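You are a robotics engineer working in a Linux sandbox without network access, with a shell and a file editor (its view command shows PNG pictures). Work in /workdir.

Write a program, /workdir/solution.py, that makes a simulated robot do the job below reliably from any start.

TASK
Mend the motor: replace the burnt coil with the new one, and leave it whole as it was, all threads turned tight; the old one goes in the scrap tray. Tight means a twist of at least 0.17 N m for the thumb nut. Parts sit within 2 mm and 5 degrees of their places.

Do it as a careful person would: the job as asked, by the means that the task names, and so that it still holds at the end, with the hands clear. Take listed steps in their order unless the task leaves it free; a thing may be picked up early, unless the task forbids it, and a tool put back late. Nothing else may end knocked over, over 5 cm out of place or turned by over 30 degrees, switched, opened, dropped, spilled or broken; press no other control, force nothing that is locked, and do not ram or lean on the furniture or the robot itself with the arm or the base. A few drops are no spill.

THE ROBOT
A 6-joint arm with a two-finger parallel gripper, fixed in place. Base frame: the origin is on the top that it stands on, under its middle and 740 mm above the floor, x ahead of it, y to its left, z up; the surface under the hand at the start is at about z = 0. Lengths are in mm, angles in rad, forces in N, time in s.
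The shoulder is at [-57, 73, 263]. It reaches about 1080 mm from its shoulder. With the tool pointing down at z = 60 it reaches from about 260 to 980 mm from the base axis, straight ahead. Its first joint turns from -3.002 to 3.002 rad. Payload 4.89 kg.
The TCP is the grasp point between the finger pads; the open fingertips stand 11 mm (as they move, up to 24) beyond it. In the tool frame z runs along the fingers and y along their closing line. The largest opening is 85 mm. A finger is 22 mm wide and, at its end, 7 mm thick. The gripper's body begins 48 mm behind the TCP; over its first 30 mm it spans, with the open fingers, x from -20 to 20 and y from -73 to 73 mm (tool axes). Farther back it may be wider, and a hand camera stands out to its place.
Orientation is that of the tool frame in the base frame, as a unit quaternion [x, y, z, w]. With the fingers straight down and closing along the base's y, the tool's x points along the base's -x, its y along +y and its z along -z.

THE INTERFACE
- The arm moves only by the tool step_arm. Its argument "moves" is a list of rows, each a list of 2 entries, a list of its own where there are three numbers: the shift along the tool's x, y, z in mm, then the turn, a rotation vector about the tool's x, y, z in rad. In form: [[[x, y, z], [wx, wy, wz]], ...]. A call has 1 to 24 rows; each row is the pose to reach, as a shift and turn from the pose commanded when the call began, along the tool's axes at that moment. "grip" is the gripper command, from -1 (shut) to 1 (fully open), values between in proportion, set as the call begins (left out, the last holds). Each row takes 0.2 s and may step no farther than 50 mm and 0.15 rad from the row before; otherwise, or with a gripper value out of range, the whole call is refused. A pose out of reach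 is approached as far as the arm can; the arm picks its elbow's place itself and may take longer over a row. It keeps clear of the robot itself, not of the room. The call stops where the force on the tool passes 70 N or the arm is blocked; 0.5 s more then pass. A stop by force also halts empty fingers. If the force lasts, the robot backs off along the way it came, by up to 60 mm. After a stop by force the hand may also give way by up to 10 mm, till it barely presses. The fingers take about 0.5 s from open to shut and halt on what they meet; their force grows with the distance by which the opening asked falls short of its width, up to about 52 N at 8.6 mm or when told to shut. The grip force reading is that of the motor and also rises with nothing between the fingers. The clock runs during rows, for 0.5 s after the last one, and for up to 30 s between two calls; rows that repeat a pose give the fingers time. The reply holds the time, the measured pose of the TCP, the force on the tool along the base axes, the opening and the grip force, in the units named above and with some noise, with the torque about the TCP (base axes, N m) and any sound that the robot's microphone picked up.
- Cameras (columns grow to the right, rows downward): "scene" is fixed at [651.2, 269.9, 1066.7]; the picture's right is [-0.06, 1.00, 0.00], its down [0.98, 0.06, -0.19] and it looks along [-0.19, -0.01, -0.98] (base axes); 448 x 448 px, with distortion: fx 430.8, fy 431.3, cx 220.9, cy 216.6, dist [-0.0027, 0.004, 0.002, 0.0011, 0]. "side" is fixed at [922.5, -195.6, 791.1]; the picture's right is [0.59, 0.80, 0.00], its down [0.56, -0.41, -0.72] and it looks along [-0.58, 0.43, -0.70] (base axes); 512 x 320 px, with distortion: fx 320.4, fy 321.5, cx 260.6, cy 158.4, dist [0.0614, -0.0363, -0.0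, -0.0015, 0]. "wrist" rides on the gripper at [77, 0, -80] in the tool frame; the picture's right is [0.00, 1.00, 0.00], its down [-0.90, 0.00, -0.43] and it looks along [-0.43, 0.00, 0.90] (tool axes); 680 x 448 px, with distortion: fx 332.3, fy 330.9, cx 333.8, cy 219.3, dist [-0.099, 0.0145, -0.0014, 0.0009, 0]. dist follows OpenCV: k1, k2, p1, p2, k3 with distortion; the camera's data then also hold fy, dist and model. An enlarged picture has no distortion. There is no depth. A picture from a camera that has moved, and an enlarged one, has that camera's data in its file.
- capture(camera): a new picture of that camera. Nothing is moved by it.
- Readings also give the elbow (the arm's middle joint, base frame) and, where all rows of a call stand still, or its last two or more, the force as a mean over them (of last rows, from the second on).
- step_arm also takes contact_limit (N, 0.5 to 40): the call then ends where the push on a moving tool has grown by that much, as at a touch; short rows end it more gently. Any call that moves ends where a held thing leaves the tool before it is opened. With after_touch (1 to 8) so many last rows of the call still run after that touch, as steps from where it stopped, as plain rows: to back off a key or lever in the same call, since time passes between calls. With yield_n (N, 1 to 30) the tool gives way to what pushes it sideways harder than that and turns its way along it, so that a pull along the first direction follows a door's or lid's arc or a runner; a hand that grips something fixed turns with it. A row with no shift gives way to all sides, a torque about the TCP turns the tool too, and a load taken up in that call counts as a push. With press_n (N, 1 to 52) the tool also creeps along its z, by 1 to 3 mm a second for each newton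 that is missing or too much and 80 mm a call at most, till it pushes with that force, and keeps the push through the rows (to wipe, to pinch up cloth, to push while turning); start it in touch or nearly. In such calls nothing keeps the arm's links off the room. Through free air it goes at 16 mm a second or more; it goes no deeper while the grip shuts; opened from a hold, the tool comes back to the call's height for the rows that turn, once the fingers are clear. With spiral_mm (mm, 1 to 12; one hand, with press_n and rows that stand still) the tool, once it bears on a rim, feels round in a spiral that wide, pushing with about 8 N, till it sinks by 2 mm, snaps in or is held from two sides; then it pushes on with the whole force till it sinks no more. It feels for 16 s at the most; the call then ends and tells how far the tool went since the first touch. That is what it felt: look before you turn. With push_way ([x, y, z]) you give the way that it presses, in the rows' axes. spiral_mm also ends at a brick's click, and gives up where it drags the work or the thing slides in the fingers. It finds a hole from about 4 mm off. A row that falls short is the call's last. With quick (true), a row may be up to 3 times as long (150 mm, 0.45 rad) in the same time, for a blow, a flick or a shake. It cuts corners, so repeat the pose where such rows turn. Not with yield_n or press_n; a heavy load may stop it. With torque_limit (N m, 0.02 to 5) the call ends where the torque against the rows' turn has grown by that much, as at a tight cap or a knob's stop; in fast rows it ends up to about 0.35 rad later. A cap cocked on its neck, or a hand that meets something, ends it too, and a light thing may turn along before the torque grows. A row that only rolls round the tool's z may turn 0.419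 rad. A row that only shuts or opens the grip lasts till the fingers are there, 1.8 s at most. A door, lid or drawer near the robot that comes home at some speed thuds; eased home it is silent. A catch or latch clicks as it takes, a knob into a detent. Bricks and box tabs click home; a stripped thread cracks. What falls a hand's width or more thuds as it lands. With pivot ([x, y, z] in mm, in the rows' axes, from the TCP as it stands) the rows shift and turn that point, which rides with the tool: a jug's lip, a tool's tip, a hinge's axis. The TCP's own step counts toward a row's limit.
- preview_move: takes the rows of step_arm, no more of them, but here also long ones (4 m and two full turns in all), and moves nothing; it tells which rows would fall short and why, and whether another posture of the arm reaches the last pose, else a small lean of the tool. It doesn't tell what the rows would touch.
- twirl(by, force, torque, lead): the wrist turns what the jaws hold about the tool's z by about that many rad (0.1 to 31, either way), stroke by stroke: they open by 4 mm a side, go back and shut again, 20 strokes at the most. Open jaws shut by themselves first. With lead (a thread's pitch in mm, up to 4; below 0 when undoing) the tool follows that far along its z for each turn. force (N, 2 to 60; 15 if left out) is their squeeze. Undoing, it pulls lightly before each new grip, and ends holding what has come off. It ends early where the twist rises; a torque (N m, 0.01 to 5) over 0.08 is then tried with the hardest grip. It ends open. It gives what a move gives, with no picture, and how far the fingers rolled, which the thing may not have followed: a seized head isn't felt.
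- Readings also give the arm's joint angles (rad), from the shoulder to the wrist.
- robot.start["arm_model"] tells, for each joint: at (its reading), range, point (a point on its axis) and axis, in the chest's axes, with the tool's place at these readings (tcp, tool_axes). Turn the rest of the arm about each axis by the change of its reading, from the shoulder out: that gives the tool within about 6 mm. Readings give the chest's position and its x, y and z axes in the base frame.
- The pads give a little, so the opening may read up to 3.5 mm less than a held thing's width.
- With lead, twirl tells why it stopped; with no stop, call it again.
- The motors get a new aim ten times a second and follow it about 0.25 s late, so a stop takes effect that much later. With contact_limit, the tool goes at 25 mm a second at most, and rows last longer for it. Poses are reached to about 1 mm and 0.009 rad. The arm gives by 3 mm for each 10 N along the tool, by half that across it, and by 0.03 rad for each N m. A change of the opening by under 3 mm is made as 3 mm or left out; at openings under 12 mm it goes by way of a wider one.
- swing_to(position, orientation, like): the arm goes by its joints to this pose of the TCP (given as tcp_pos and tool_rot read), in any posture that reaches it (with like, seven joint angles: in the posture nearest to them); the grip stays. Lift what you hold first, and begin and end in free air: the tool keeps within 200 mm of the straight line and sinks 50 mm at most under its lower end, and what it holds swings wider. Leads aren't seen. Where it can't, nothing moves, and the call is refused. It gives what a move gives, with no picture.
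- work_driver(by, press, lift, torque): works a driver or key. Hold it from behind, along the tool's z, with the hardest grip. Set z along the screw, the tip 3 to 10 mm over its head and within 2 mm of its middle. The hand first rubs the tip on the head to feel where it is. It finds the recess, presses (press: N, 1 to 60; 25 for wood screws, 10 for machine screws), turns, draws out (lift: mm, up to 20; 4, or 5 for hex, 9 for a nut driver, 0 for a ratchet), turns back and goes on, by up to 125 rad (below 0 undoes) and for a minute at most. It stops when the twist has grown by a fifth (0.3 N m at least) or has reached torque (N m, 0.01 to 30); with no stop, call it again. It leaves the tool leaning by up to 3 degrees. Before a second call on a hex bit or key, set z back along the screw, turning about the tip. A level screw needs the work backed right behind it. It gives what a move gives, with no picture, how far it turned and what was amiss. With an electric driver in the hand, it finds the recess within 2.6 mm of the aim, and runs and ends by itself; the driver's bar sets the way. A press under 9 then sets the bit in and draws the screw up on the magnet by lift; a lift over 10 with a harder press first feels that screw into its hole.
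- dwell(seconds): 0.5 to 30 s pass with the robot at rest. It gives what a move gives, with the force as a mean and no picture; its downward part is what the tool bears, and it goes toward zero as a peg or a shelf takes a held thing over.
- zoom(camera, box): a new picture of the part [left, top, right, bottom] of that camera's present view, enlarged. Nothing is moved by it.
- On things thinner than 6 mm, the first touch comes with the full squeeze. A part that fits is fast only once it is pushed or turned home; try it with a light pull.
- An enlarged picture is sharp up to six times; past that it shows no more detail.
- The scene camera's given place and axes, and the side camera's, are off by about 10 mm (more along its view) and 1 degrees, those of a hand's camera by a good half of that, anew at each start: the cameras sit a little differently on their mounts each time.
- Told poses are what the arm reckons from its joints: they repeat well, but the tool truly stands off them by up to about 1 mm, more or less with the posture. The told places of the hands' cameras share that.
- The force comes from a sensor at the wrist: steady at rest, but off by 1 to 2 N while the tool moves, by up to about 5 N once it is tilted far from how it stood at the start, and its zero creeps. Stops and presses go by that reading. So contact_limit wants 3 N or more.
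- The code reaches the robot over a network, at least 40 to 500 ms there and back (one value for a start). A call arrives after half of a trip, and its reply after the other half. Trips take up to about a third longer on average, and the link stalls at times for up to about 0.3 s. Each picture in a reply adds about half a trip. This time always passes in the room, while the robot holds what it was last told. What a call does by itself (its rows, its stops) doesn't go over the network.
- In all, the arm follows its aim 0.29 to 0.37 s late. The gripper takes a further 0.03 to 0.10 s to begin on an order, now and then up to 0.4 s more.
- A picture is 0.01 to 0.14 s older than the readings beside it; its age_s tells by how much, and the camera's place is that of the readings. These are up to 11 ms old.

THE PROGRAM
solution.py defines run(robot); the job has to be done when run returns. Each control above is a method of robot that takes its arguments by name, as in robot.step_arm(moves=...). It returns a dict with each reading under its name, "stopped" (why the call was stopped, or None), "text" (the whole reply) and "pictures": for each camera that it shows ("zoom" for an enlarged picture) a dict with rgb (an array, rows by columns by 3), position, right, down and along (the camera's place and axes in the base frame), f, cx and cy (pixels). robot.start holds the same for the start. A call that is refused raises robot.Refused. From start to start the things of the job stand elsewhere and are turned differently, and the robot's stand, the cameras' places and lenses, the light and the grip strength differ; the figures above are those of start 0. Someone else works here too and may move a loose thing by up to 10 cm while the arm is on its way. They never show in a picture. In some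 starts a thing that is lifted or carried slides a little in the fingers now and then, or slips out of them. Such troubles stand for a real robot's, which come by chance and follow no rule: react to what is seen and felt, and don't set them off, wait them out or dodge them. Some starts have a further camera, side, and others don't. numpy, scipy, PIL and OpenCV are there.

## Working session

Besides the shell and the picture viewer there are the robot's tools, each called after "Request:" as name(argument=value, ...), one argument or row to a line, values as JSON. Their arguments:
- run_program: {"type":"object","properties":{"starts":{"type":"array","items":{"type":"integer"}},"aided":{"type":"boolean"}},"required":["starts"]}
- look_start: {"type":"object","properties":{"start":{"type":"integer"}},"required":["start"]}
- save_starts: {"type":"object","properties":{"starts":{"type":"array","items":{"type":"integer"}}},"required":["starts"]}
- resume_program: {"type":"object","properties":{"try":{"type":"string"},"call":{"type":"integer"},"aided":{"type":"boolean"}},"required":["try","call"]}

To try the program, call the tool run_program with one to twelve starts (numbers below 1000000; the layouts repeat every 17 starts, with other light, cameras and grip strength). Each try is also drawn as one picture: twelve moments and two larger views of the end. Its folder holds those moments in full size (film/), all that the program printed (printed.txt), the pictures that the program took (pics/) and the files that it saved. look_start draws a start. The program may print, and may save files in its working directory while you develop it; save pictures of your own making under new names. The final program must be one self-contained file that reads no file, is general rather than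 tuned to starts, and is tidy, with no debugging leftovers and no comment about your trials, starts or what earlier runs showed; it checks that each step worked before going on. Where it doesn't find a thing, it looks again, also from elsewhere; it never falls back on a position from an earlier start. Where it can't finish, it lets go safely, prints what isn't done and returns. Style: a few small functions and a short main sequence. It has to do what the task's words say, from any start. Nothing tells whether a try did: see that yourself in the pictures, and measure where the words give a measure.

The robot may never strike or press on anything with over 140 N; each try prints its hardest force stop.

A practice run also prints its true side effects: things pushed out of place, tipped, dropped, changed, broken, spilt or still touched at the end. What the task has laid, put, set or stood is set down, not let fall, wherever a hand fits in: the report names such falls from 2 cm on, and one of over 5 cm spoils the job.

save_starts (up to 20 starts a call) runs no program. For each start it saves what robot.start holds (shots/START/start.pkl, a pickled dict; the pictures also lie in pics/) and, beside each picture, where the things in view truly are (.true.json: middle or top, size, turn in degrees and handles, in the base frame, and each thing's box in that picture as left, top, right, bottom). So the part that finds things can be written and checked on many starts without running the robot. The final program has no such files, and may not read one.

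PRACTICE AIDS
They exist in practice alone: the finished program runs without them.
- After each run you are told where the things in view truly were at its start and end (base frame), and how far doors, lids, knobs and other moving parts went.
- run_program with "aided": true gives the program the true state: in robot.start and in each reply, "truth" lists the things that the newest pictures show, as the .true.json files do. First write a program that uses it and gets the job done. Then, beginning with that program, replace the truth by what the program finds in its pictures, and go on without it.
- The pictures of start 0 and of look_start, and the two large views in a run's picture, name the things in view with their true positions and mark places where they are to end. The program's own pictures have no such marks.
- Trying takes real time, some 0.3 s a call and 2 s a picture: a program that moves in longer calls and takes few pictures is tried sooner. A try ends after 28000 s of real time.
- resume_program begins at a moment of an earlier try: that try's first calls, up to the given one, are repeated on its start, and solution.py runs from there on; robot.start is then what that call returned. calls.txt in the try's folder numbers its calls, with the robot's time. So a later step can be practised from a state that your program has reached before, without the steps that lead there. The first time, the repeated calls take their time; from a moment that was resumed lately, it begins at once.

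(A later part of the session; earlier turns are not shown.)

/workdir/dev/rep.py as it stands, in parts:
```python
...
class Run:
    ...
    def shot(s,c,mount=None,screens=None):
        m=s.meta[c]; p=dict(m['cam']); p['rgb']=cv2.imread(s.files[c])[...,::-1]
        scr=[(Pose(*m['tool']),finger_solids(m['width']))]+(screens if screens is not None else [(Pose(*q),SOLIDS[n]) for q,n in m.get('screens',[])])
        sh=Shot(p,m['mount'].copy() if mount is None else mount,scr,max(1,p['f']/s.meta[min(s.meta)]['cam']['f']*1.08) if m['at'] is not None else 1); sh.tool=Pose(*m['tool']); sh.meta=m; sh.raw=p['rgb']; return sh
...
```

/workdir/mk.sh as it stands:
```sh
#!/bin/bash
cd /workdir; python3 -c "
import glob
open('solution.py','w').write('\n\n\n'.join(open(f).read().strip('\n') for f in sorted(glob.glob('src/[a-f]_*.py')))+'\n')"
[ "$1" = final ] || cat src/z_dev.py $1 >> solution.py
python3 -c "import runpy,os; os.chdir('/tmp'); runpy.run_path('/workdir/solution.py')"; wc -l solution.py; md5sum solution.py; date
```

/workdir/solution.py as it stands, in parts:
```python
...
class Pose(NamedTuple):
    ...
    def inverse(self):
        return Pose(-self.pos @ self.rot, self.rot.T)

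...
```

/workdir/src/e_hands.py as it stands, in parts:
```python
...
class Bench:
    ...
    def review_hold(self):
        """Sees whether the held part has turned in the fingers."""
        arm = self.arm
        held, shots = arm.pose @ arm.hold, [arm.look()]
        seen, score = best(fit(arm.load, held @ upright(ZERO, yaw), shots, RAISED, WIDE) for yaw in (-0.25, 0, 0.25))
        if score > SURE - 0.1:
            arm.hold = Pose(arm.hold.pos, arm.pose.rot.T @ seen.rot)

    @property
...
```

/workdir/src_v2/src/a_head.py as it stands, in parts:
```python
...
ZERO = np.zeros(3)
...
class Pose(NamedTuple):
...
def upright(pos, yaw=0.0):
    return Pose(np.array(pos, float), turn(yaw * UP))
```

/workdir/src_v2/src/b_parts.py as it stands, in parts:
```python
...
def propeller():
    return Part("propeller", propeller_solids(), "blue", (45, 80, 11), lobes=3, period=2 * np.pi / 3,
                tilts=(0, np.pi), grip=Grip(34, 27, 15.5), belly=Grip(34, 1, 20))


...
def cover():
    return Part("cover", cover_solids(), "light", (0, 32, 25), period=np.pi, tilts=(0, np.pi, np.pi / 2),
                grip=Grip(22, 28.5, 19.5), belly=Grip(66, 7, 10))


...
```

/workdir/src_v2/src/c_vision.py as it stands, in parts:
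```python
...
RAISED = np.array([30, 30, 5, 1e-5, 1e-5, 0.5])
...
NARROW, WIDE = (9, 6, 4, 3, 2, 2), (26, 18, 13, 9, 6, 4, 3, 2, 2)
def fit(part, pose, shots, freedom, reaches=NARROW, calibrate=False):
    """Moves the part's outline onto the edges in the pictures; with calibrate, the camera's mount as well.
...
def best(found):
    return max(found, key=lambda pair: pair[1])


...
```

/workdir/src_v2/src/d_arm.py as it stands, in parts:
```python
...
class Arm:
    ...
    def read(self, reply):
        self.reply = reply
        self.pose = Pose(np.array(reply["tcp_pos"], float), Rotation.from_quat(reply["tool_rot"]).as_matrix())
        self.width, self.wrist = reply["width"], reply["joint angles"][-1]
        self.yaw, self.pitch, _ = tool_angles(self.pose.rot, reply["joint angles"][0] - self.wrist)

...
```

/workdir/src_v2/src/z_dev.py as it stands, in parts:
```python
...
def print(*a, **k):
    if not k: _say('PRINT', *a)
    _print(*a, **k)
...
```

Request:
run_program(
  starts=[1035,1012,1013,1014,1015,1016,1019,1020,1029,1027],
  aided=true,
)

```text
start 1035: the program ran to its end; ended at 1060 s after 567 calls; force stops 0; side effects: none; picture: runs/070_start1035/film.png
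truly, at the start (base frame, mm): new coil middle [327.0, 75.0, 20.0], turned 76.0 degrees; motor cover middle [300.0, 200.0, 81.0], turned 0.0 degrees; thumb nut middle [254.0, 200.0, 93.0], turned 0.0 degrees; thumb nut middle [346.0, 200.0, 93.0], turned 0.0 degrees; fan propeller middle [299.0, 214.0, 134.0], turned 0.0 degrees; burnt coil middle [300.0, 200.0, 58.0], turned 0.0 degrees; motor scrap top [565.0, 184.0, 4.0], turned -88.0 degrees; washer rest middle [660.0, -40.0, 7.0], turned -9.0 degrees
truly, at the end (base frame, mm): new coil middle [300.0, 200.0, 58.0], turned 75.0 degrees; motor cover middle [300.0, 200.0, 81.0], turned -1.0 degrees; thumb nut middle [254.0, 200.0, 93.0], turned -120.0 degrees; thumb nut middle [346.0, 200.0, 93.0], turned -127.0 degrees; fan propeller middle [299.0, 214.0, 134.0], turned 0.0 degrees; burnt coil middle [565.0, 184.0, 24.0], turned 4.0 degrees; motor scrap top [565.0, 184.0, 4.0], turned -88.0 degrees; scrap tray middle [565.0, 184.0, 13.0], turned -88.0 degrees; washer rest middle [660.0, -40.0, 7.0], turned -9.0 degrees; rotor stand middle [490.0, 310.0, 8.0], turned 0.0 degrees
SEAT new coil True [ 0.4   0.16 -0.  ] tilt 0.0 yaw 8.9 TRUE [300.0, 200.0, 58.0] tilt 0 yaw 75.0 z [38.0, 78.0]
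Trouble: the cover slipped out of the fingers.
Trouble: the cover slipped out of the fingers.
LOOK cover spoilt -5.8 believed -6.0 seen -3.2 TRUE [300.0, 200.0, 165.0] tilt 0 yaw -3.0 z [147.0, 182.0]
SEAT cover True [0.53 0.25 0.1 ] tilt 0.0 yaw -0.3 TRUE [300.0, 200.0, 81.0] tilt 0 yaw 0.0 z [63.0, 98.0]
The thumb nuts took a twist of 0.46 and 0.49 N m.
LOOK propeller spoilt -12.0 believed -41.6 seen -29.7 TRUE [298.0, 214.0, 165.0] tilt 0 yaw 0.0 z [146.0, 183.0]
SEAT propeller True [0.35 0.27 0.  ] tilt 0.0 yaw -0.3 TRUE [299.0, 214.0, 134.0] tilt 0 yaw 0.0 z [116.0, 152.0]
The motor is mended.

start 1012: the program ran to its end; ended at 1253 s after 591 calls; force stops 0; side effects: none; picture: runs/070_start1012/film.png
truly, at the start (base frame, mm): new coil middle [610.0, 62.0, 20.0], turned 176.0 degrees; motor cover middle [400.0, 200.0, 81.0], turned 0.0 degrees; thumb nut middle [354.0, 200.0, 93.0], turned 0.0 degrees; thumb nut middle [446.0, 200.0, 93.0], turned 0.0 degrees; fan propeller middle [399.0, 214.0, 134.0], turned 0.0 degrees; burnt coil middle [400.0, 200.0, 58.0], turned 0.0 degrees; motor scrap top [784.0, 310.0, 4.0], turned 18.0 degrees; fan motor leaflet middle [396.0, 551.0, 133.0], turned 1.0 degrees
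truly, at the end (base frame, mm): new coil middle [400.0, 200.0, 58.0], turned 175.0 degrees; motor cover middle [400.0, 200.0, 80.0], turned -1.0 degrees; thumb nut middle [354.0, 200.0, 93.0], turned -122.0 degrees; thumb nut middle [446.0, 200.0, 93.0], turned -135.0 degrees; fan propeller middle [399.0, 214.0, 134.0], turned 0.0 degrees; burnt coil middle [784.0, 310.0, 24.0], turned 1.0 degrees; motor scrap top [784.0, 310.0, 4.0], turned 18.0 degrees; scrap tray middle [784.0, 310.0, 13.0], turned 18.0 degrees; rotor stand middle [590.0, 310.0, 8.0], turned 0.0 degrees; washer rest middle [760.0, -40.0, 7.0], turned -9.0 degrees
SEAT new coil True [ 0.89  0.1  -0.  ] tilt 0.0 yaw 5.4 TRUE [401.0, 200.0, 58.0] tilt 0 yaw 175.0 z [38.0, 78.0]
LOOK cover spoilt -14.2 believed -14.4 seen -0.1 TRUE [400.0, 200.0, 164.0] tilt 0 yaw 0.0 z [146.0, 182.0]
LATE 5.4
SEAT cover True [0.1  0.25 0.1 ] tilt 0.0 yaw -0.6 TRUE [400.0, 200.0, 81.0] tilt 0 yaw -1.0 z [63.0, 98.0]
The thumb nuts took a twist of 0.42 and 0.44 N m.
LOOK propeller spoilt -19.2 believed -49.3 seen -28.6 TRUE [398.0, 214.0, 157.0] tilt 0 yaw 1.0 z [139.0, 176.0]
LATE -16.8
Trouble: the propeller does not go into its place.
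LOOK propeller spoilt 0 believed -30.4 seen -30.5 TRUE [399.0, 214.0, 165.0] tilt 0 yaw 0.0 z [146.0, 183.0]
SEAT propeller True [0.13 0.24 0.  ] tilt 0.0 yaw -0.0 TRUE [399.0, 214.0, 134.0] tilt 0 yaw 0.0 z [116.0, 152.0]
The motor is mended.

start 1013: the program ran to its end; ended at 1384 s after 635 calls; force stops 0; side effects: none; picture: runs/070_start1013/film.png
truly, at the start (base frame, mm): new coil middle [680.0, 120.0, 20.0], turned -68.0 degrees; motor cover middle [498.0, 151.0, 81.0], turned 0.0 degrees; thumb nut middle [452.0, 151.0, 93.0], turned 0.0 degrees; thumb nut middle [544.0, 151.0, 93.0], turned 0.0 degrees; fan propeller middle [497.0, 165.0, 134.0], turned 0.0 degrees; burnt coil middle [498.0, 151.0, 58.0], turned 0.0 degrees; motor scrap top [880.0, 231.0, 4.0], turned -18.0 degrees; pivot block middle [358.0, -169.0, 15.0], turned -14.0 degrees
truly, at the end (base frame, mm): new coil middle [498.0, 151.0, 58.0], turned -75.0 degrees; motor cover middle [498.0, 151.0, 81.0], turned 0.0 degrees; thumb nut middle [452.0, 151.0, 93.0], turned 126.0 degrees; thumb nut middle [544.0, 151.0, 93.0], turned -130.0 degrees; fan propeller middle [511.0, 145.0, 134.0], turned -120.0 degrees; burnt coil middle [881.0, 231.0, 24.0], turned 0.0 degrees; motor scrap top [880.0, 231.0, 4.0], turned -18.0 degrees; scrap tray middle [880.0, 231.0, 13.0], turned -18.0 degrees; rotor stand middle [688.0, 261.0, 8.0], turned 0.0 degrees; washer rest middle [858.0, -89.0, 7.0], turned -9.0 degrees
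SEAT new coil True [ 0.1  -0.35 -0.  ] tilt 0.0 yaw 7.3 TRUE [498.0, 151.0, 58.0] tilt 0 yaw -75.0 z [38.0, 78.0]
LOOK cover spoilt -18.4 believed -18.4 seen 0.2 TRUE [498.0, 151.0, 165.0] tilt 0 yaw 0.0 z [147.0, 182.0]
LATE -19.4
SEAT cover False [0.3  0.16 0.1 ] tilt 0.0 yaw 19.4 TRUE [498.0, 151.0, 81.0] tilt 0 yaw 19.0 z [63.0, 98.0]
Trouble: the cover does not sit in its place.
LOOK cover spoilt 0 believed 0.0 seen 1.4 TRUE [498.0, 150.0, 165.0] tilt 0 yaw 1.0 z [147.0, 182.0]
SEAT cover True [0.16 0.08 0.1 ] tilt 0.0 yaw 0.0 TRUE [498.0, 151.0, 81.0] tilt 0 yaw 0.0 z [63.0, 98.0]
Trouble: the thumb nut slipped out of the fingers.
The thumb nuts took a twist of 0.48 and 0.63 N m.
LOOK propeller spoilt 19.8 believed -10.6 seen -30.4 TRUE [510.0, 144.0, 165.0] tilt 1 yaw -120.0 z [146.0, 184.0]
LATE -15.2
SEAT propeller False [0.14 0.09 0.  ] tilt 0.0 yaw 15.3 TRUE [512.0, 149.0, 134.0] tilt 0 yaw -105.0 z [116.0, 152.0]
Trouble: the propeller does not sit in its place.
LOOK propeller spoilt 0 believed -30.4 seen -30.4 TRUE [511.0, 145.0, 164.0] tilt 0 yaw -120.0 z [146.0, 183.0]
SEAT propeller True [0.43 0.04 0.  ] tilt 0.0 yaw 0.1 TRUE [511.0, 145.0, 134.0] tilt 0 yaw -120.0 z [116.0, 152.0]
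The motor is mended.

start 1014: the program ran to its end; ended at 1164 s after 619 calls; force stops 0; side effects: none; picture: runs/070_start1014/film.png
truly, at the start (base frame, mm): new coil middle [504.0, 97.0, 20.0], turned -35.0 degrees; motor cover middle [498.0, 251.0, 81.0], turned 0.0 degrees; thumb nut middle [452.0, 251.0, 93.0], turned 0.0 degrees; thumb nut middle [544.0, 251.0, 93.0], turned 0.0 degrees; fan propeller middle [496.0, 265.0, 134.0], turned 0.0 degrees; burnt coil middle [498.0, 251.0, 58.0], turned 0.0 degrees; motor scrap top [794.0, 199.0, 4.0], turned 8.0 degrees; pivot block middle [358.0, -69.0, 15.0], turned -14.0 degrees
truly, at the end (base frame, mm): new coil middle [498.0, 250.0, 58.0], turned -36.0 degrees; motor cover middle [498.0, 251.0, 81.0], turned 0.0 degrees; thumb nut middle [452.0, 251.0, 93.0], turned -126.0 degrees; thumb nut middle [544.0, 251.0, 93.0], turned -152.0 degrees; fan propeller middle [496.0, 265.0, 134.0], turned 1.0 degrees; burnt coil middle [793.0, 200.0, 24.0], turned 0.0 degrees; motor scrap top [794.0, 199.0, 4.0], turned 8.0 degrees; scrap tray middle [794.0, 199.0, 13.0], turned 8.0 degrees; washer rest middle [858.0, 11.0, 7.0], turned -9.0 degrees; rotor stand middle [688.0, 361.0, 8.0], turned 0.0 degrees
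SEAT new coil True [ 0.04  0.06 -0.  ] tilt 0.0 yaw 9.0 TRUE [498.0, 250.0, 58.0] tilt 0 yaw -36.0 z [38.0, 78.0]
LOOK cover spoilt 5.1 believed 5.2 seen 0.1 TRUE [497.0, 251.0, 164.0] tilt 0 yaw 0.0 z [147.0, 182.0]
LATE -19.9
SEAT cover False [0.17 0.49 0.1 ] tilt 0.0 yaw 20.0 TRUE [498.0, 251.0, 81.0] tilt 0 yaw 20.0 z [63.0, 98.0]
Trouble: the cover does not sit in its place.
LOOK cover spoilt 0 believed 0.2 seen 0.5 TRUE [498.0, 251.0, 164.0] tilt 0 yaw 1.0 z [147.0, 182.0]
SEAT cover True [0.18 0.35 0.1 ] tilt 0.0 yaw 0.4 TRUE [498.0, 251.0, 81.0] tilt 0 yaw 0.0 z [63.0, 98.0]
The thumb nuts took a twist of 0.48 and 0.47 N m.
LOOK propeller spoilt -19.3 believed -48.5 seen -29.2 TRUE [496.0, 265.0, 165.0] tilt 0 yaw 1.0 z [147.0, 183.0]
LATE 7.7
SEAT propeller False [-0.07  0.06  0.  ] tilt 0.0 yaw -8.0 TRUE [498.0, 265.0, 134.0] tilt 0 yaw -7.0 z [116.0, 152.0]
Trouble: the propeller does not sit in its place.
LOOK propeller spoilt 0 believed -29.3 seen -29.1 TRUE [496.0, 265.0, 165.0] tilt 0 yaw 1.0 z [146.0, 183.0]
SEAT propeller True [0.22 0.25 0.  ] tilt 0.0 yaw -0.1 TRUE [496.0, 265.0, 134.0] tilt 0 yaw 1.0 z [116.0, 152.0]
The motor is mended.

start 1015: the program ran to its end; ended at 1150 s after 616 calls; force stops 0; side effects: none; picture: runs/070_start1015/film.png
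truly, at the start (base frame, mm): new coil middle [624.0, 271.0, 20.0], turned 59.0 degrees; motor cover middle [449.0, 250.0, 81.0], turned 0.0 degrees; thumb nut middle [403.0, 250.0, 93.0], turned 0.0 degrees; thumb nut middle [495.0, 250.0, 93.0], turned 0.0 degrees; fan propeller middle [447.0, 264.0, 134.0], turned 0.0 degrees; motor scrap top [832.0, 242.0, 4.0], turned 37.0 degrees; washer rest middle [809.0, 10.0, 7.0], turned -9.0 degrees; scrap tray middle [832.0, 242.0, 13.0], turned 37.0 degrees
truly, at the end (base frame, mm): new coil middle [448.0, 250.0, 58.0], turned 61.0 degrees; motor cover middle [449.0, 250.0, 81.0], turned 0.0 degrees; thumb nut middle [403.0, 250.0, 93.0], turned -160.0 degrees; thumb nut middle [495.0, 250.0, 93.0], turned -159.0 degrees; fan propeller middle [448.0, 264.0, 134.0], turned 0.0 degrees; burnt coil middle [831.0, 241.0, 24.0], turned 0.0 degrees; motor scrap top [832.0, 242.0, 4.0], turned 37.0 degrees; scrap tray middle [832.0, 242.0, 13.0], turned 37.0 degrees; washer rest middle [809.0, 10.0, 7.0], turned -9.0 degrees; rotor stand middle [639.0, 360.0, 8.0], turned 0.0 degrees
SEAT new coil True [-0.24  0.96 -0.  ] tilt 0.0 yaw 6.7 TRUE [449.0, 251.0, 58.0] tilt 0 yaw 59.0 z [38.0, 78.0]
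LOOK cover spoilt 9.8 believed 9.7 seen 0.0 TRUE [449.0, 251.0, 164.0] tilt 0 yaw 0.0 z [147.0, 182.0]
LATE -16.1
SEAT cover False [-1.91 -0.41  0.1 ] tilt 0.0 yaw 18.3 TRUE [447.0, 249.0, 81.0] tilt 1 yaw 18.0 z [63.0, 99.0]
Trouble: the cover does not sit in its place.
LOOK cover spoilt 0 believed -0.1 seen 3.0 TRUE [450.0, 250.0, 165.0] tilt 0 yaw 3.0 z [147.0, 183.0]
SEAT cover True [-0.19  0.48  0.1 ] tilt 0.0 yaw 0.1 TRUE [449.0, 250.0, 81.0] tilt 0 yaw 0.0 z [63.0, 98.0]
The thumb nuts took a twist of 0.53 and 0.53 N m.
LOOK propeller spoilt -17.0 believed -47.5 seen -30.5 TRUE [448.0, 264.0, 165.0] tilt 0 yaw -1.0 z [146.0, 184.0]
LATE -14.9
SEAT propeller False [-0.37  0.01  0.  ] tilt 0.0 yaw 14.7 TRUE [444.0, 263.0, 134.0] tilt 0 yaw 15.0 z [116.0, 152.0]
Trouble: the propeller does not sit in its place.
LOOK propeller spoilt 0 believed -30.3 seen -30.2 TRUE [448.0, 264.0, 164.0] tilt 0 yaw 0.0 z [146.0, 183.0]
SEAT propeller True [-0.1   0.18  0.  ] tilt 0.0 yaw -0.0 TRUE [448.0, 264.0, 134.0] tilt 0 yaw 0.0 z [116.0, 152.0]
The motor is mended.

start 1016: the program ran to its end; ended at 1080 s after 634 calls; force stops 0; side effects: none; picture: runs/070_start1016/film.png
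truly, at the start (base frame, mm): new coil middle [512.0, 58.0, 20.0], turned -63.0 degrees; motor cover middle [350.0, 250.0, 81.0], turned 0.0 degrees; thumb nut middle [304.0, 250.0, 93.0], turned 0.0 degrees; thumb nut middle [396.0, 250.0, 93.0], turned 0.0 degrees; fan propeller middle [349.0, 264.0, 134.0], turned 0.0 degrees; burnt coil middle [350.0, 250.0, 58.0], turned 0.0 degrees; motor scrap top [614.0, 185.0, 4.0], turned -177.0 degrees; rotor stand middle [540.0, 360.0, 8.0], turned 0.0 degrees
truly, at the end (base frame, mm): new coil middle [350.0, 250.0, 58.0], turned -63.0 degrees; motor cover middle [350.0, 250.0, 80.0], turned 0.0 degrees; thumb nut middle [304.0, 250.0, 93.0], turned -116.0 degrees; thumb nut middle [396.0, 250.0, 93.0], turned -129.0 degrees; fan propeller middle [349.0, 264.0, 134.0], turned -1.0 degrees; burnt coil middle [614.0, 185.0, 24.0], turned 0.0 degrees; motor scrap top [614.0, 185.0, 4.0], turned -177.0 degrees; scrap tray middle [614.0, 185.0, 13.0], turned -177.0 degrees; washer rest middle [710.0, 10.0, 7.0], turned -9.0 degrees; rotor stand middle [540.0, 360.0, 8.0], turned 0.0 degrees
SEAT new coil True [ 1.26  0.19 -0.  ] tilt 0.0 yaw 17.1 TRUE [351.0, 250.0, 58.0] tilt 0 yaw -63.0 z [38.0, 78.0]
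LOOK cover spoilt 5.2 believed 4.9 seen -0.2 TRUE [350.0, 250.0, 165.0] tilt 0 yaw 0.0 z [147.0, 183.0]
LATE 6.1
SEAT cover True [0.17 0.4  0.1 ] tilt 0.0 yaw -0.2 TRUE [350.0, 250.0, 81.0] tilt 0 yaw 0.0 z [63.0, 98.0]
The thumb nuts took a twist of 0.48 and 0.44 N m.
LOOK propeller spoilt 15.5 believed -15.4 seen -30.9 TRUE [348.0, 264.0, 164.0] tilt 0 yaw -1.0 z [146.0, 183.0]
LATE 11.5
SEAT propeller False [-0.26 -0.09  0.  ] tilt 0.0 yaw -11.4 TRUE [351.0, 264.0, 134.0] tilt 0 yaw -12.0 z [116.0, 152.0]
Trouble: the propeller does not sit in its place.
LOOK propeller spoilt 0 believed -31.3 seen -30.9 TRUE [349.0, 264.0, 165.0] tilt 1 yaw -1.0 z [146.0, 183.0]
SEAT propeller True [-0.11  0.25  0.  ] tilt 0.0 yaw -0.1 TRUE [349.0, 264.0, 134.0] tilt 0 yaw -1.0 z [116.0, 152.0]
The motor is mended.

start 1019: the program ran to its end; ended at 1142 s after 619 calls; force stops 0; side effects: none; picture: runs/070_start1019/film.png
truly, at the start (base frame, mm): new coil middle [644.0, 224.0, 20.0], turned -114.0 degrees; motor cover middle [500.0, 200.0, 81.0], turned 0.0 degrees; thumb nut middle [454.0, 200.0, 93.0], turned 0.0 degrees; thumb nut middle [546.0, 200.0, 93.0], turned 0.0 degrees; fan propeller middle [499.0, 214.0, 134.0], turned 0.0 degrees; burnt coil middle [500.0, 200.0, 58.0], turned 0.0 degrees; motor scrap top [847.0, 320.0, 4.0], turned 15.0 degrees; fan motor leaflet middle [439.0, 479.0, 133.0], turned 8.0 degrees
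truly, at the end (base frame, mm): new coil middle [499.0, 200.0, 58.0], turned -115.0 degrees; motor cover middle [500.0, 200.0, 81.0], turned 0.0 degrees; thumb nut middle [546.0, 200.0, 93.0], turned -131.0 degrees; fan propeller middle [499.0, 214.0, 134.0], turned 0.0 degrees; burnt coil middle [846.0, 322.0, 24.0], turned 0.0 degrees; motor scrap top [847.0, 320.0, 4.0], turned 15.0 degrees; scrap tray middle [847.0, 320.0, 13.0], turned 15.0 degrees; rotor stand middle [690.0, 310.0, 8.0], turned 0.0 degrees; washer rest middle [860.0, -40.0, 7.0], turned -9.0 degrees
SEAT new coil True [ 0.58  0.49 -0.  ] tilt 0.0 yaw 8.4 TRUE [500.0, 200.0, 58.0] tilt 0 yaw -114.0 z [38.0, 78.0]
LOOK cover spoilt -15.1 believed -14.9 seen 0.4 TRUE [501.0, 200.0, 165.0] tilt 0 yaw 0.0 z [148.0, 183.0]
LATE -16.1
SEAT cover False [-0.1  -0.18  0.1 ] tilt 0.0 yaw 18.5 TRUE [500.0, 200.0, 81.0] tilt 0 yaw 18.0 z [63.0, 98.0]
Trouble: the cover does not sit in its place.
LOOK cover spoilt 0 believed 0.2 seen 5.0 TRUE [500.0, 200.0, 165.0] tilt 0 yaw 5.0 z [147.0, 183.0]
SEAT cover True [0.28 0.26 0.1 ] tilt 0.0 yaw -0.1 TRUE [500.0, 200.0, 81.0] tilt 0 yaw 0.0 z [63.0, 98.0]
The thumb nuts took a twist of 0.43 and 0.42 N m.
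LOOK propeller spoilt -13.6 believed -43.0 seen -29.2 TRUE [498.0, 215.0, 164.0] tilt 0 yaw 1.0 z [146.0, 182.0]
LATE 19.5
SEAT propeller False [ 0.32 -0.15  0.  ] tilt 0.0 yaw -20.0 TRUE [503.0, 214.0, 134.0] tilt 0 yaw -19.0 z [116.0, 152.0]
Trouble: the propeller does not sit in its place.
LOOK propeller spoilt 0 believed -29.3 seen -29.1 TRUE [498.0, 214.0, 165.0] tilt 0 yaw 1.0 z [146.0, 183.0]
SEAT propeller True [ 0.48 -0.22  0.  ] tilt 0.0 yaw -0.2 TRUE [499.0, 214.0, 134.0] tilt 0 yaw 0.0 z [116.0, 152.0]
The motor is mended.

start 1020: the program ran to its end; ended at 1270 s after 667 calls; force stops 0; side effects: none; picture: runs/070_start1020/film.png
truly, at the start (base frame, mm): new coil middle [461.0, 218.0, 20.0], turned 20.0 degrees; motor cover middle [300.0, 200.0, 81.0], turned 0.0 degrees; thumb nut middle [254.0, 200.0, 93.0], turned 0.0 degrees; thumb nut middle [346.0, 200.0, 93.0], turned 0.0 degrees; fan propeller middle [299.0, 214.0, 134.0], turned 0.0 degrees; burnt coil middle [300.0, 200.0, 58.0], turned 0.0 degrees; motor scrap top [699.0, 188.0, 4.0], turned -34.0 degrees; washer rest middle [660.0, -40.0, 7.0], turned -9.0 degrees
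truly, at the end (base frame, mm): new coil middle [300.0, 199.0, 58.0], turned 28.0 degrees; motor cover middle [300.0, 200.0, 80.0], turned 0.0 degrees; thumb nut middle [254.0, 200.0, 93.0], turned -68.0 degrees; thumb nut middle [346.0, 200.0, 93.0], turned 115.0 degrees; fan propeller middle [299.0, 214.0, 134.0], turned 0.0 degrees; burnt coil middle [699.0, 186.0, 24.0], turned 0.0 degrees; motor scrap top [699.0, 188.0, 4.0], turned -34.0 degrees; scrap tray middle [699.0, 188.0, 13.0], turned -34.0 degrees; washer rest middle [660.0, -40.0, 7.0], turned -9.0 degrees; rotor stand middle [490.0, 310.0, 8.0], turned 0.0 degrees
Trouble: the thumb nut slipped out of the fingers.
Trouble: the thumb nut slipped out of the fingers.
SEAT new coil True [ 0.16 -0.05 -0.  ] tilt 0.0 yaw 8.5 TRUE [300.0, 199.0, 58.0] tilt 0 yaw 20.0 z [38.0, 78.0]
Trouble: the fingers missed the cover.
LOOK cover spoilt -18.6 believed -18.3 seen 0.3 TRUE [300.0, 199.0, 164.0] tilt 0 yaw 0.0 z [147.0, 182.0]
LATE 9.1
SEAT cover True [0.43 0.13 0.1 ] tilt 0.0 yaw 0.6 TRUE [300.0, 200.0, 81.0] tilt 0 yaw 1.0 z [63.0, 98.0]
The thumb nuts took a twist of 0.52 and 0.42 N m.
LOOK propeller spoilt -12.1 believed -42.1 seen -30.1 TRUE [299.0, 214.0, 165.0] tilt 0 yaw 0.0 z [147.0, 183.0]
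LATE 12.8
SEAT propeller False [ 0.49 -0.24  0.  ] tilt 0.0 yaw -13.2 TRUE [302.0, 214.0, 134.0] tilt 0 yaw -13.0 z [116.0, 152.0]
Trouble: the propeller does not sit in its place.
LOOK propeller spoilt 0 believed -29.7 seen -29.6 TRUE [299.0, 214.0, 165.0] tilt 0 yaw 0.0 z [146.0, 183.0]
SEAT propeller True [ 0.21 -0.06  0.  ] tilt 0.0 yaw 0.0 TRUE [299.0, 214.0, 134.0] tilt 0 yaw 0.0 z [116.0, 152.0]
The motor is mended.

start 1029: the program ran to its end; ended at 1160 s after 583 calls; force stops 0; side effects: none; picture: runs/070_start1029/film.png
truly, at the start (base frame, mm): new coil middle [610.0, 62.0, 20.0], turned 176.0 degrees; motor cover middle [400.0, 200.0, 81.0], turned 0.0 degrees; thumb nut middle [354.0, 200.0, 93.0], turned 0.0 degrees; thumb nut middle [446.0, 200.0, 93.0], turned 0.0 degrees; fan propeller middle [399.0, 214.0, 134.0], turned 0.0 degrees; burnt coil middle [400.0, 200.0, 58.0], turned 0.0 degrees; motor scrap top [784.0, 310.0, 4.0], turned 18.0 degrees; fan motor leaflet middle [396.0, 551.0, 133.0], turned 1.0 degrees
truly, at the end (base frame, mm): new coil middle [400.0, 199.0, 58.0], turned 176.0 degrees; motor cover middle [400.0, 200.0, 80.0], turned -1.0 degrees; thumb nut middle [446.0, 200.0, 93.0], turned -103.0 degrees; fan propeller middle [399.0, 214.0, 134.0], turned 1.0 degrees; burnt coil middle [785.0, 310.0, 24.0], turned 0.0 degrees; motor scrap top [784.0, 310.0, 4.0], turned 18.0 degrees; scrap tray middle [784.0, 310.0, 13.0], turned 18.0 degrees; rotor stand middle [590.0, 310.0, 8.0], turned 0.0 degrees; washer rest middle [760.0, -40.0, 7.0], turned -9.0 degrees
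SEAT new coil True [-0.26 -0.17 -0.  ] tilt 0.0 yaw 7.7 TRUE [400.0, 200.0, 58.0] tilt 0 yaw 175.0 z [38.0, 78.0]
LOOK cover spoilt -10.2 believed -10.2 seen -0.0 TRUE [400.0, 200.0, 164.0] tilt 0 yaw 0.0 z [146.0, 182.0]
LATE 6.3
SEAT cover True [0.48 0.09 0.1 ] tilt 0.0 yaw -0.6 TRUE [400.0, 200.0, 81.0] tilt 0 yaw -1.0 z [63.0, 98.0]
The thumb nuts took a twist of 0.48 and 0.45 N m.
LOOK propeller spoilt -7.5 believed -37.0 seen -27.2 TRUE [397.0, 214.0, 158.0] tilt 0 yaw 3.0 z [140.0, 176.0]
LATE 17.2
Trouble: the propeller does not go into its place.
LOOK propeller spoilt 0 believed -29.5 seen -27.3 TRUE [397.0, 213.0, 163.0] tilt 0 yaw 3.0 z [145.0, 182.0]
SEAT propeller True [ 0.71 -0.26  0.  ] tilt 0.0 yaw 0.2 TRUE [399.0, 214.0, 134.0] tilt 0 yaw 1.0 z [116.0, 152.0]
The motor is mended.

start 1027: the program ran to its end; ended at 1069 s after 581 calls; force stops 0; side effects: none; picture: runs/070_start1027/film.png
truly, at the start (base frame, mm): new coil middle [531.0, 238.0, 20.0], turned 112.0 degrees; motor cover middle [449.0, 100.0, 81.0], turned 0.0 degrees; thumb nut middle [403.0, 100.0, 93.0], turned 0.0 degrees; thumb nut middle [495.0, 100.0, 93.0], turned 0.0 degrees; fan propeller middle [448.0, 114.0, 134.0], turned 0.0 degrees; burnt coil middle [449.0, 100.0, 58.0], turned 0.0 degrees; motor scrap top [751.0, 58.0, 4.0], turned -7.0 degrees; pivot block middle [309.0, -220.0, 15.0], turned -14.0 degrees
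truly, at the end (base frame, mm): new coil middle [449.0, 101.0, 58.0], turned 119.0 degrees; motor cover middle [449.0, 100.0, 81.0], turned 0.0 degrees; thumb nut middle [403.0, 100.0, 93.0], turned -55.0 degrees; thumb nut middle [495.0, 100.0, 93.0], turned -124.0 degrees; fan propeller middle [448.0, 114.0, 134.0], turned 0.0 degrees; burnt coil middle [751.0, 58.0, 24.0], turned 0.0 degrees; motor scrap top [751.0, 58.0, 4.0], turned -7.0 degrees; scrap tray middle [751.0, 58.0, 13.0], turned -7.0 degrees; washer rest middle [809.0, -140.0, 7.0], turned -9.0 degrees; rotor stand middle [639.0, 210.0, 8.0], turned 0.0 degrees
SEAT new coil True [ 0.32  0.19 -0.  ] tilt 0.0 yaw 7.7 TRUE [449.0, 101.0, 58.0] tilt 0 yaw 112.0 z [38.0, 78.0]
LOOK cover spoilt 9.8 believed 9.6 seen -0.1 TRUE [450.0, 100.0, 165.0] tilt 0 yaw 0.0 z [147.0, 183.0]
LATE 10.1
SEAT cover True [ 0.41 -0.08  0.1 ] tilt 0.0 yaw 0.8 TRUE [449.0, 100.0, 81.0] tilt 0 yaw 1.0 z [63.0, 98.0]
The thumb nuts took a twist of 0.49 and 0.50 N m.
LOOK propeller spoilt 10.9 believed -18.8 seen -29.6 TRUE [447.0, 115.0, 164.0] tilt 0 yaw 0.0 z [146.0, 182.0]
LATE -10.4
SEAT propeller False [-0.04 -0.13  0.  ] tilt 0.0 yaw 9.9 TRUE [445.0, 114.0, 134.0] tilt 0 yaw 10.0 z [116.0, 152.0]
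Trouble: the propeller does not sit in its place.
LOOK propeller spoilt 0 believed -29.9 seen -29.8 TRUE [447.0, 114.0, 165.0] tilt 0 yaw 0.0 z [146.0, 183.0]
SEAT propeller True [0.34 0.14 0.  ] tilt 0.0 yaw 0.0 TRUE [448.0, 114.0, 134.0] tilt 0 yaw 0.0 z [116.0, 152.0]
The motor is mended.
```

```bash
cd /workdir; grep -E "examine propeller|grasp propeller|LOOK prop| set " runs/070_start1013/log.txt | cut -c1-230 | head -20; cat > dev/t5.py <<'EOF'
exec(open('/workdir/dev/rep.py').read())
for d in sorted(glob.glob('/workdir/runs/070_*')+glob.glob('/workdir/runs/069_*')):
    r=Run(d)
    for c,m in sorted(r.meta.items()):
        if m['load'] in ('cover','propeller'):
            sh=r.shot(c); part=cover() if m['load']=='cover' else propeller()
            held=Pose(*m['tool'])@Pose(*m['hold'])
            seen,score=best(fit(part,held@upright(ZERO,y),[sh],RAISED,WIDE) for y in (-.25,0,.25))
            t=[t for t in m['truth'] if m['load'] in t['name']]
            if not t: continue
            t=t[0]; tz=t['foot_top_z'][0]
            print(d[-13:],m['load'][:4],'score %.2f'%score,'seen-held',(seen.pos-held.pos).round(1),'z held-true %.1f seen-true %.1f'%(held.pos[2]-tz,seen.pos[2]-tz), 'xy seen-true', (seen.pos[:2]-t['centre'][:2]).round(1) if m['load']=='cover' else '')
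EOF
python3 dev/t5.py 2>&1 | awk '/070_/ || (/069_/ && ++n%3==0)'
```

```text
  47.0 #20  set [512.51 -34.58   0.  ] [0.   0.23]
 187.7 #77  set [622.55  65.51   0.  ] [0.   0.08]
 305.0 #123  set [417.55  45.51   0.  ] [ 0.   -0.13]
 339.2 #138  set [702.55 -24.49   0.  ] [0. 0.]
 384.7 #156  set [880.59 231.11   4.  ] [0. 0.]
1253.5 #569  examine propeller [512.69 -60.64   0.03] tilt 0.1 yaw 24.6 mid [512.66 -60.62  18.03] TRUE [525.0, -53.0, 18.0] tilt 0 yaw -65.0 z [0.0, 36.0]
1253.5 #570  grasp propeller [512.62 -60.61  42.53] [ 0.   -0.09]
1277.4 #581 PRINT LOOK propeller spoilt 19.8 believed -10.6 seen -30.4 TRUE [510.0, 144.0, 165.0] tilt 1 yaw -120.0 z [146.0, 184.0]
1308.3 #596  examine propeller [497.72 150.51 116.  ] tilt 0.0 yaw -15.0 mid [497.72 150.51 134.  ] TRUE [512.0, 149.0, 134.0] tilt 0 yaw -105.0 z [116.0, 152.0]
1322.8 #605  examine propeller [497.6  150.36 116.  ] tilt 0.0 yaw -15.0 mid [497.6  150.36 134.  ] TRUE [512.0, 149.0, 134.0] tilt 0 yaw -105.0 z [116.0, 152.0]
1335.9 #611 PRINT LOOK propeller spoilt 0 believed -30.4 seen -30.4 TRUE [511.0, 145.0, 164.0] tilt 0 yaw -120.0 z [146.0, 183.0]
1366.0 #626  examine propeller [497.95 150.33 116.  ] tilt 0.0 yaw -30.2 mid [497.95 150.33 134.  ] TRUE [511.0, 145.0, 134.0] tilt 0 yaw -120.0 z [116.0, 152.0]
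069_start1012 prop score 0.88 seen-held [0.  0.1 0.5] z held-true 0.8 seen-true 1.3 xy seen-true 
069_start1012 prop score 0.87 seen-held [-0.2  0.3  1.6] z held-true -1.1 seen-true 0.6 xy seen-true 
069_start1012 prop score 0.88 seen-held [-0.1 -0.1  1.5] z held-true -0.7 seen-true 0.8 xy seen-true 
069_start1013 prop score 0.87 seen-held [-0.3 -0.1  0.6] z held-true 0.4 seen-true 1.0 xy seen-true 
069_start1013 prop score 0.86 seen-held [-0.7  0.1  1.2] z held-true -0.1 seen-true 1.1 xy seen-true 
069_start1013 prop score 0.89 seen-held [-1.   0.   1.4] z held-true 0.2 seen-true 1.6 xy seen-true 
069_start1014 cove score 0.71 seen-held [0.4 0.3 0.2] z held-true 0.5 seen-true 0.7 xy seen-true [-0.6  1. ]
069_start1014 prop score 0.81 seen-held [-0.6  0.3  1.5] z held-true -0.9 seen-true 0.6 xy seen-true 
069_start1015 cove score 0.64 seen-held [-0.3  0.6 -0. ] z held-true 0.0 seen-true -0.0 xy seen-true [0.8 0.1]
069_start1015 prop score 0.80 seen-held [-1.   0.9  2.3] z held-true -0.4 seen-true 2.0 xy seen-true 
069_start1015 prop score 0.87 seen-held [-0.8  0.7  2. ] z held-true -1.4 seen-true 0.5 xy seen-true 
069_start1016 cove score 0.81 seen-held [ 0.3  0.1 -0.1] z held-true 0.5 seen-true 0.4 xy seen-true [-0.4 -0.2]
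069_start1016 prop score 0.86 seen-held [-1.1  0.2  1.7] z held-true -0.2 seen-true 1.5 xy seen-true 
069_start1016 prop score 0.77 seen-held [-1.1  0.4  2.2] z held-true -0.0 seen-true 2.2 xy seen-true 
069_start1017 prop score 0.82 seen-held [-0.  -0.1  1.3] z held-true 0.1 seen-true 1.4 xy seen-true 
069_start1019 prop score 0.86 seen-held [-0.   0.3  1. ] z held-true -0.0 seen-true 1.0 xy seen-true 
069_start1019 prop score 0.85 seen-held [-0.9  0.4  1.8] z held-true 0.4 seen-true 2.2 xy seen-true 
069_start1019 prop score 0.82 seen-held [-0.9  0.2  1.9] z held-true -0.8 seen-true 1.1 xy seen-true 
069_start1020 cove score 0.64 seen-held [-0.3  0.4 -0.1] z held-true 0.4 seen-true 0.3 xy seen-true [ 0.7 -0.4]
069_start1020 prop score 0.81 seen-held [-0.2  0.3  1.9] z held-true -0.3 seen-true 1.6 xy seen-true 
069_start1020 prop score 0.80 seen-held [0.  0.2 2.3] z held-true -0.4 seen-true 1.9 xy seen-true 
069_start1023 cove score 0.79 seen-held [ 0.8 -0.4 -0.4] z held-true 0.7 seen-true 0.3 xy seen-true [-1.  -0.5]
069_start1025 prop score 0.87 seen-held [-0.2 -0.   0.6] z held-true -0.2 seen-true 0.4 xy seen-true 
069_start1029 prop score 0.57 seen-held [-0.1 -0.1  1.1] z held-true 1.1 seen-true 2.2 xy seen-true 
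069_start1029 prop score 0.85 seen-held [-0.4  0.2  1.9] z held-true -1.0 seen-true 0.9 xy seen-true 
069_start1029 prop score 0.80 seen-held [-0.5 -0.1  1.9] z held-true 0.6 seen-true 2.6 xy seen-true 
070_start1012 cove score 0.82 seen-held [ 0.6  0.  -0.4] z held-true 0.5 seen-true 0.1 xy seen-true [ 0.1 -0.2]
070_start1012 prop score 0.93 seen-held [ 0.1 -0.3 -6.4] z held-true 7.2 seen-true 0.8 xy seen-true 
070_start1012 prop score 0.93 seen-held [-1.  -0.3  0.7] z held-true 0.7 seen-true 1.4 xy seen-true 
070_start1013 cove score 0.81 seen-held [-0.4  0.4 -0.4] z held-true 0.7 seen-true 0.3 xy seen-true [-0.7 -0.2]
070_start1013 cove score 0.64 seen-held [-0.3  0.3 -0.6] z held-true 0.4 seen-true -0.2 xy seen-true [-0.2  0.6]
070_start1013 prop score 0.92 seen-held [-0.1 -0.5  0.5] z held-true 1.1 seen-true 1.6 xy seen-true 
070_start1013 prop score 0.86 seen-held [-0.2  0.6  1.1] z held-true 0.1 seen-true 1.2 xy seen-true 
070_start1014 cove score 0.81 seen-held [ 0.3 -0.3 -0.2] z held-true 0.1 seen-true -0.1 xy seen-true [0.2 0.4]
070_start1014 cove score 0.64 seen-held [-0.3 -0.1  0. ] z held-true -0.3 seen-true -0.3 xy seen-true [-0.5  0.5]
070_start1014 prop score 0.84 seen-held [-0.5  0.2  0.7] z held-true -0.1 seen-true 0.6 xy seen-true 
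070_start1014 prop score 0.85 seen-held [-0.5  0.5  0.9] z held-true 0.5 seen-true 1.4 xy seen-true 
070_start1015 cove score 0.79 seen-held [ 0.6 -0.  -0.4] z held-true 0.0 seen-true -0.4 xy seen-true [ 0.6 -0.6]
070_start1015 cove score 0.72 seen-held [ 1.2 -0.8 -0. ] z held-true -0.0 seen-true -0.0 xy seen-true [ 0.5 -0.5]
070_start1015 prop score 0.90 seen-held [-0.1 -0.1  0.5] z held-true 1.1 seen-true 1.6 xy seen-true 
070_start1015 prop score 0.90 seen-held [ 0.5 -0.1  0.5] z held-true 0.5 seen-true 1.0 xy seen-true 
070_start1016 cove score 0.83 seen-held [ 0.5 -0.4 -0.9] z held-true 0.9 seen-true 0.0 xy seen-true [ 0.3 -0.4]
070_start1016 prop score 0.83 seen-held [-0.5 -0.4  1.1] z held-true 0.0 seen-true 1.1 xy seen-true 
070_start1016 prop score 0.76 seen-held [0.3 0.3 0.9] z held-true 0.6 seen-true 1.5 xy seen-true 
070_start1019 cove score 0.80 seen-held [-0.1  0.3 -0.6] z held-true 0.1 seen-true -0.4 xy seen-true [-0.5  1.1]
070_start1019 cove score 0.68 seen-held [-0.6  0.7 -0.2] z held-true 0.3 seen-true 0.1 xy seen-true [-0.5  1.1]
070_start1019 prop score 0.86 seen-held [-0.9  0.2  0.8] z held-true 0.3 seen-true 1.1 xy seen-true 
070_start1019 prop score 0.71 seen-held [-1.   0.1  0.8] z held-true 0.8 seen-true 1.6 xy seen-true 
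070_start1020 cove score 0.79 seen-held [ 0.3 -0.3  0.1] z held-true -0.1 seen-true -0.0 xy seen-true [ 1.1 -0.6]
070_start1020 prop score 0.82 seen-held [-0.5 -0.5  0.9] z held-true 0.1 seen-true 1.1 xy seen-true 
070_start1020 prop score 0.75 seen-held [-0.3 -0.4  1. ] z held-true 0.4 seen-true 1.4 xy seen-true 
070_start1027 cove score 0.83 seen-held [-0.1 -0.4 -0.2] z held-true 0.2 seen-true 0.1 xy seen-true [-0.4 -0.2]
070_start1027 prop score 0.86 seen-held [-0.7 -0.2  0.9] z held-true 0.2 seen-true 1.1 xy seen-true 
070_start1027 prop score 0.86 seen-held [-0.8  0.1  0.7] z held-true 0.8 seen-true 1.5 xy seen-true 
070_start1029 cove score 0.82 seen-held [ 0.1  0.2 -0.2] z held-true 0.7 seen-true 0.5 xy seen-true [-0.2  0.1]
070_start1029 prop score 0.79 seen-held [-1.1  0.3 -6.6] z held-true 7.1 seen-true 0.6 xy seen-true 
070_start1029 prop score 0.84 seen-held [-0.2  0.2 -1.7] z held-true 2.6 seen-true 0.9 xy seen-true 
070_start1035 cove score 0.79 seen-held [ 0.4  0.3 -0.2] z held-true 0.3 seen-true 0.1 xy seen-true [0.4 0.1]
070_start1035 prop score 0.83 seen-held [-0.5 -0.   0.9] z held-true 0.8 seen-true 1.7 xy seen-true 
```

```bash
cd /workdir; python3 - <<'EOF'
def sub(path, old, new):
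    s=open(path).read(); assert s.count(old)==1, (path, old, s.count(old)); open(path,'w').write(s.replace(old,new))
sub('src/e_hands.py', '''            arm.hold = Pose(arm.hold.pos, arm.pose.rot.T @ seen.rot)
''', '''            has_slid = np.linalg.norm(seen.pos - held.pos) > 3
            arm.hold = arm.pose.inverse() @ Pose(seen.pos if has_slid else held.pos, seen.rot)
''')
sub('src/e_hands.py', 'Sees whether the held part has turned in the fingers.', 'Sees whether the held part has turned or slid in the fingers.')
EOF
./mk.sh final; cp solution.py final_v3.py; diff final_v2.py final_v3.py; awk 'length>120' solution.py | wc -l; python3 -m pyflakes solution.py 2>&1 | head
```

```text
1272 solution.py
68e3f8b376c7a68e8dd9e878e538480d  solution.py
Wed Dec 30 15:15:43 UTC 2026
861a862,870
>     def review_hold(self):
>         """Sees whether the held part has turned or slid in the fingers."""
>         arm = self.arm
>         held, shots = arm.pose @ arm.hold, [arm.look()]
>         seen, score = best(fit(arm.load, held @ upright(ZERO, yaw), shots, RAISED, WIDE) for yaw in (-0.25, 0, 0.25))
>         if score > SURE - 0.1:
>             has_slid = np.linalg.norm(seen.pos - held.pos) > 3
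>             arm.hold = arm.pose.inverse() @ Pose(seen.pos if has_slid else held.pos, seen.rot)
> 
1065a1075,1083
> def aligning_yaw(arm):
>     """The tool's yaw at which the held part is turned as it belongs in the motor."""
>     part = arm.load
>     if not part.period:
>         return part.home.yaw
>     yaw = wrap(part.home.yaw - Pose(ZERO, tool_axes(0) @ arm.hold.rot).yaw)
>     return yaw if abs(yaw) < 1.8 else wrap(yaw, part.period)
> 
> 
1068c1086
<     arm, home = bench.arm, part.home
---
>     arm, foot = bench.arm, part.home.pos
1071c1089
<     yaw = home.yaw
---
>     bench.carry(foot, aligning_yaw(arm))
1073,1078c1091,1093
<         yaw = wrap(yaw - Pose(ZERO, tool_axes(0) @ arm.hold.rot).yaw)
<         yaw = yaw if abs(yaw) < 1.8 else wrap(yaw, part.period)
<     pitch = -bench.slant if abs(bench.slant) > 0.02 else 0.0
<     bench.carry(home.pos, yaw)
<     arm.move(bench.tool_for(level(home.pos, top + 10), yaw, pitch), yaw, pitch)
<     foot = home.pos
---
>         bench.review_hold()
>     yaw, pitch = aligning_yaw(arm), -bench.slant if abs(bench.slant) > 0.02 else 0.0
>     arm.move(bench.tool_for(level(foot, top + 10), yaw, pitch), yaw, pitch)
1088a1104,1109
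> def is_seated(part, pose):
>     off = part.home.inverse() @ pose
>     turned = abs(wrap(off.yaw, part.period)) if part.period else 0.0
>     return apart(off.pos, ZERO) < 2.5 and off.pos[2] < 3 and off.tilt < 0.08 and turned < 0.06
> 
> 
1094c1115
<     if not pose or apart(pose.pos, home.pos) > 2.5 or pose.pos[2] > home.pos[2] + 3 or pose.tilt > 0.08:
---
>     if not (pose and is_seated(part, pose)):
0
python3.13: No module named pyflakes
```

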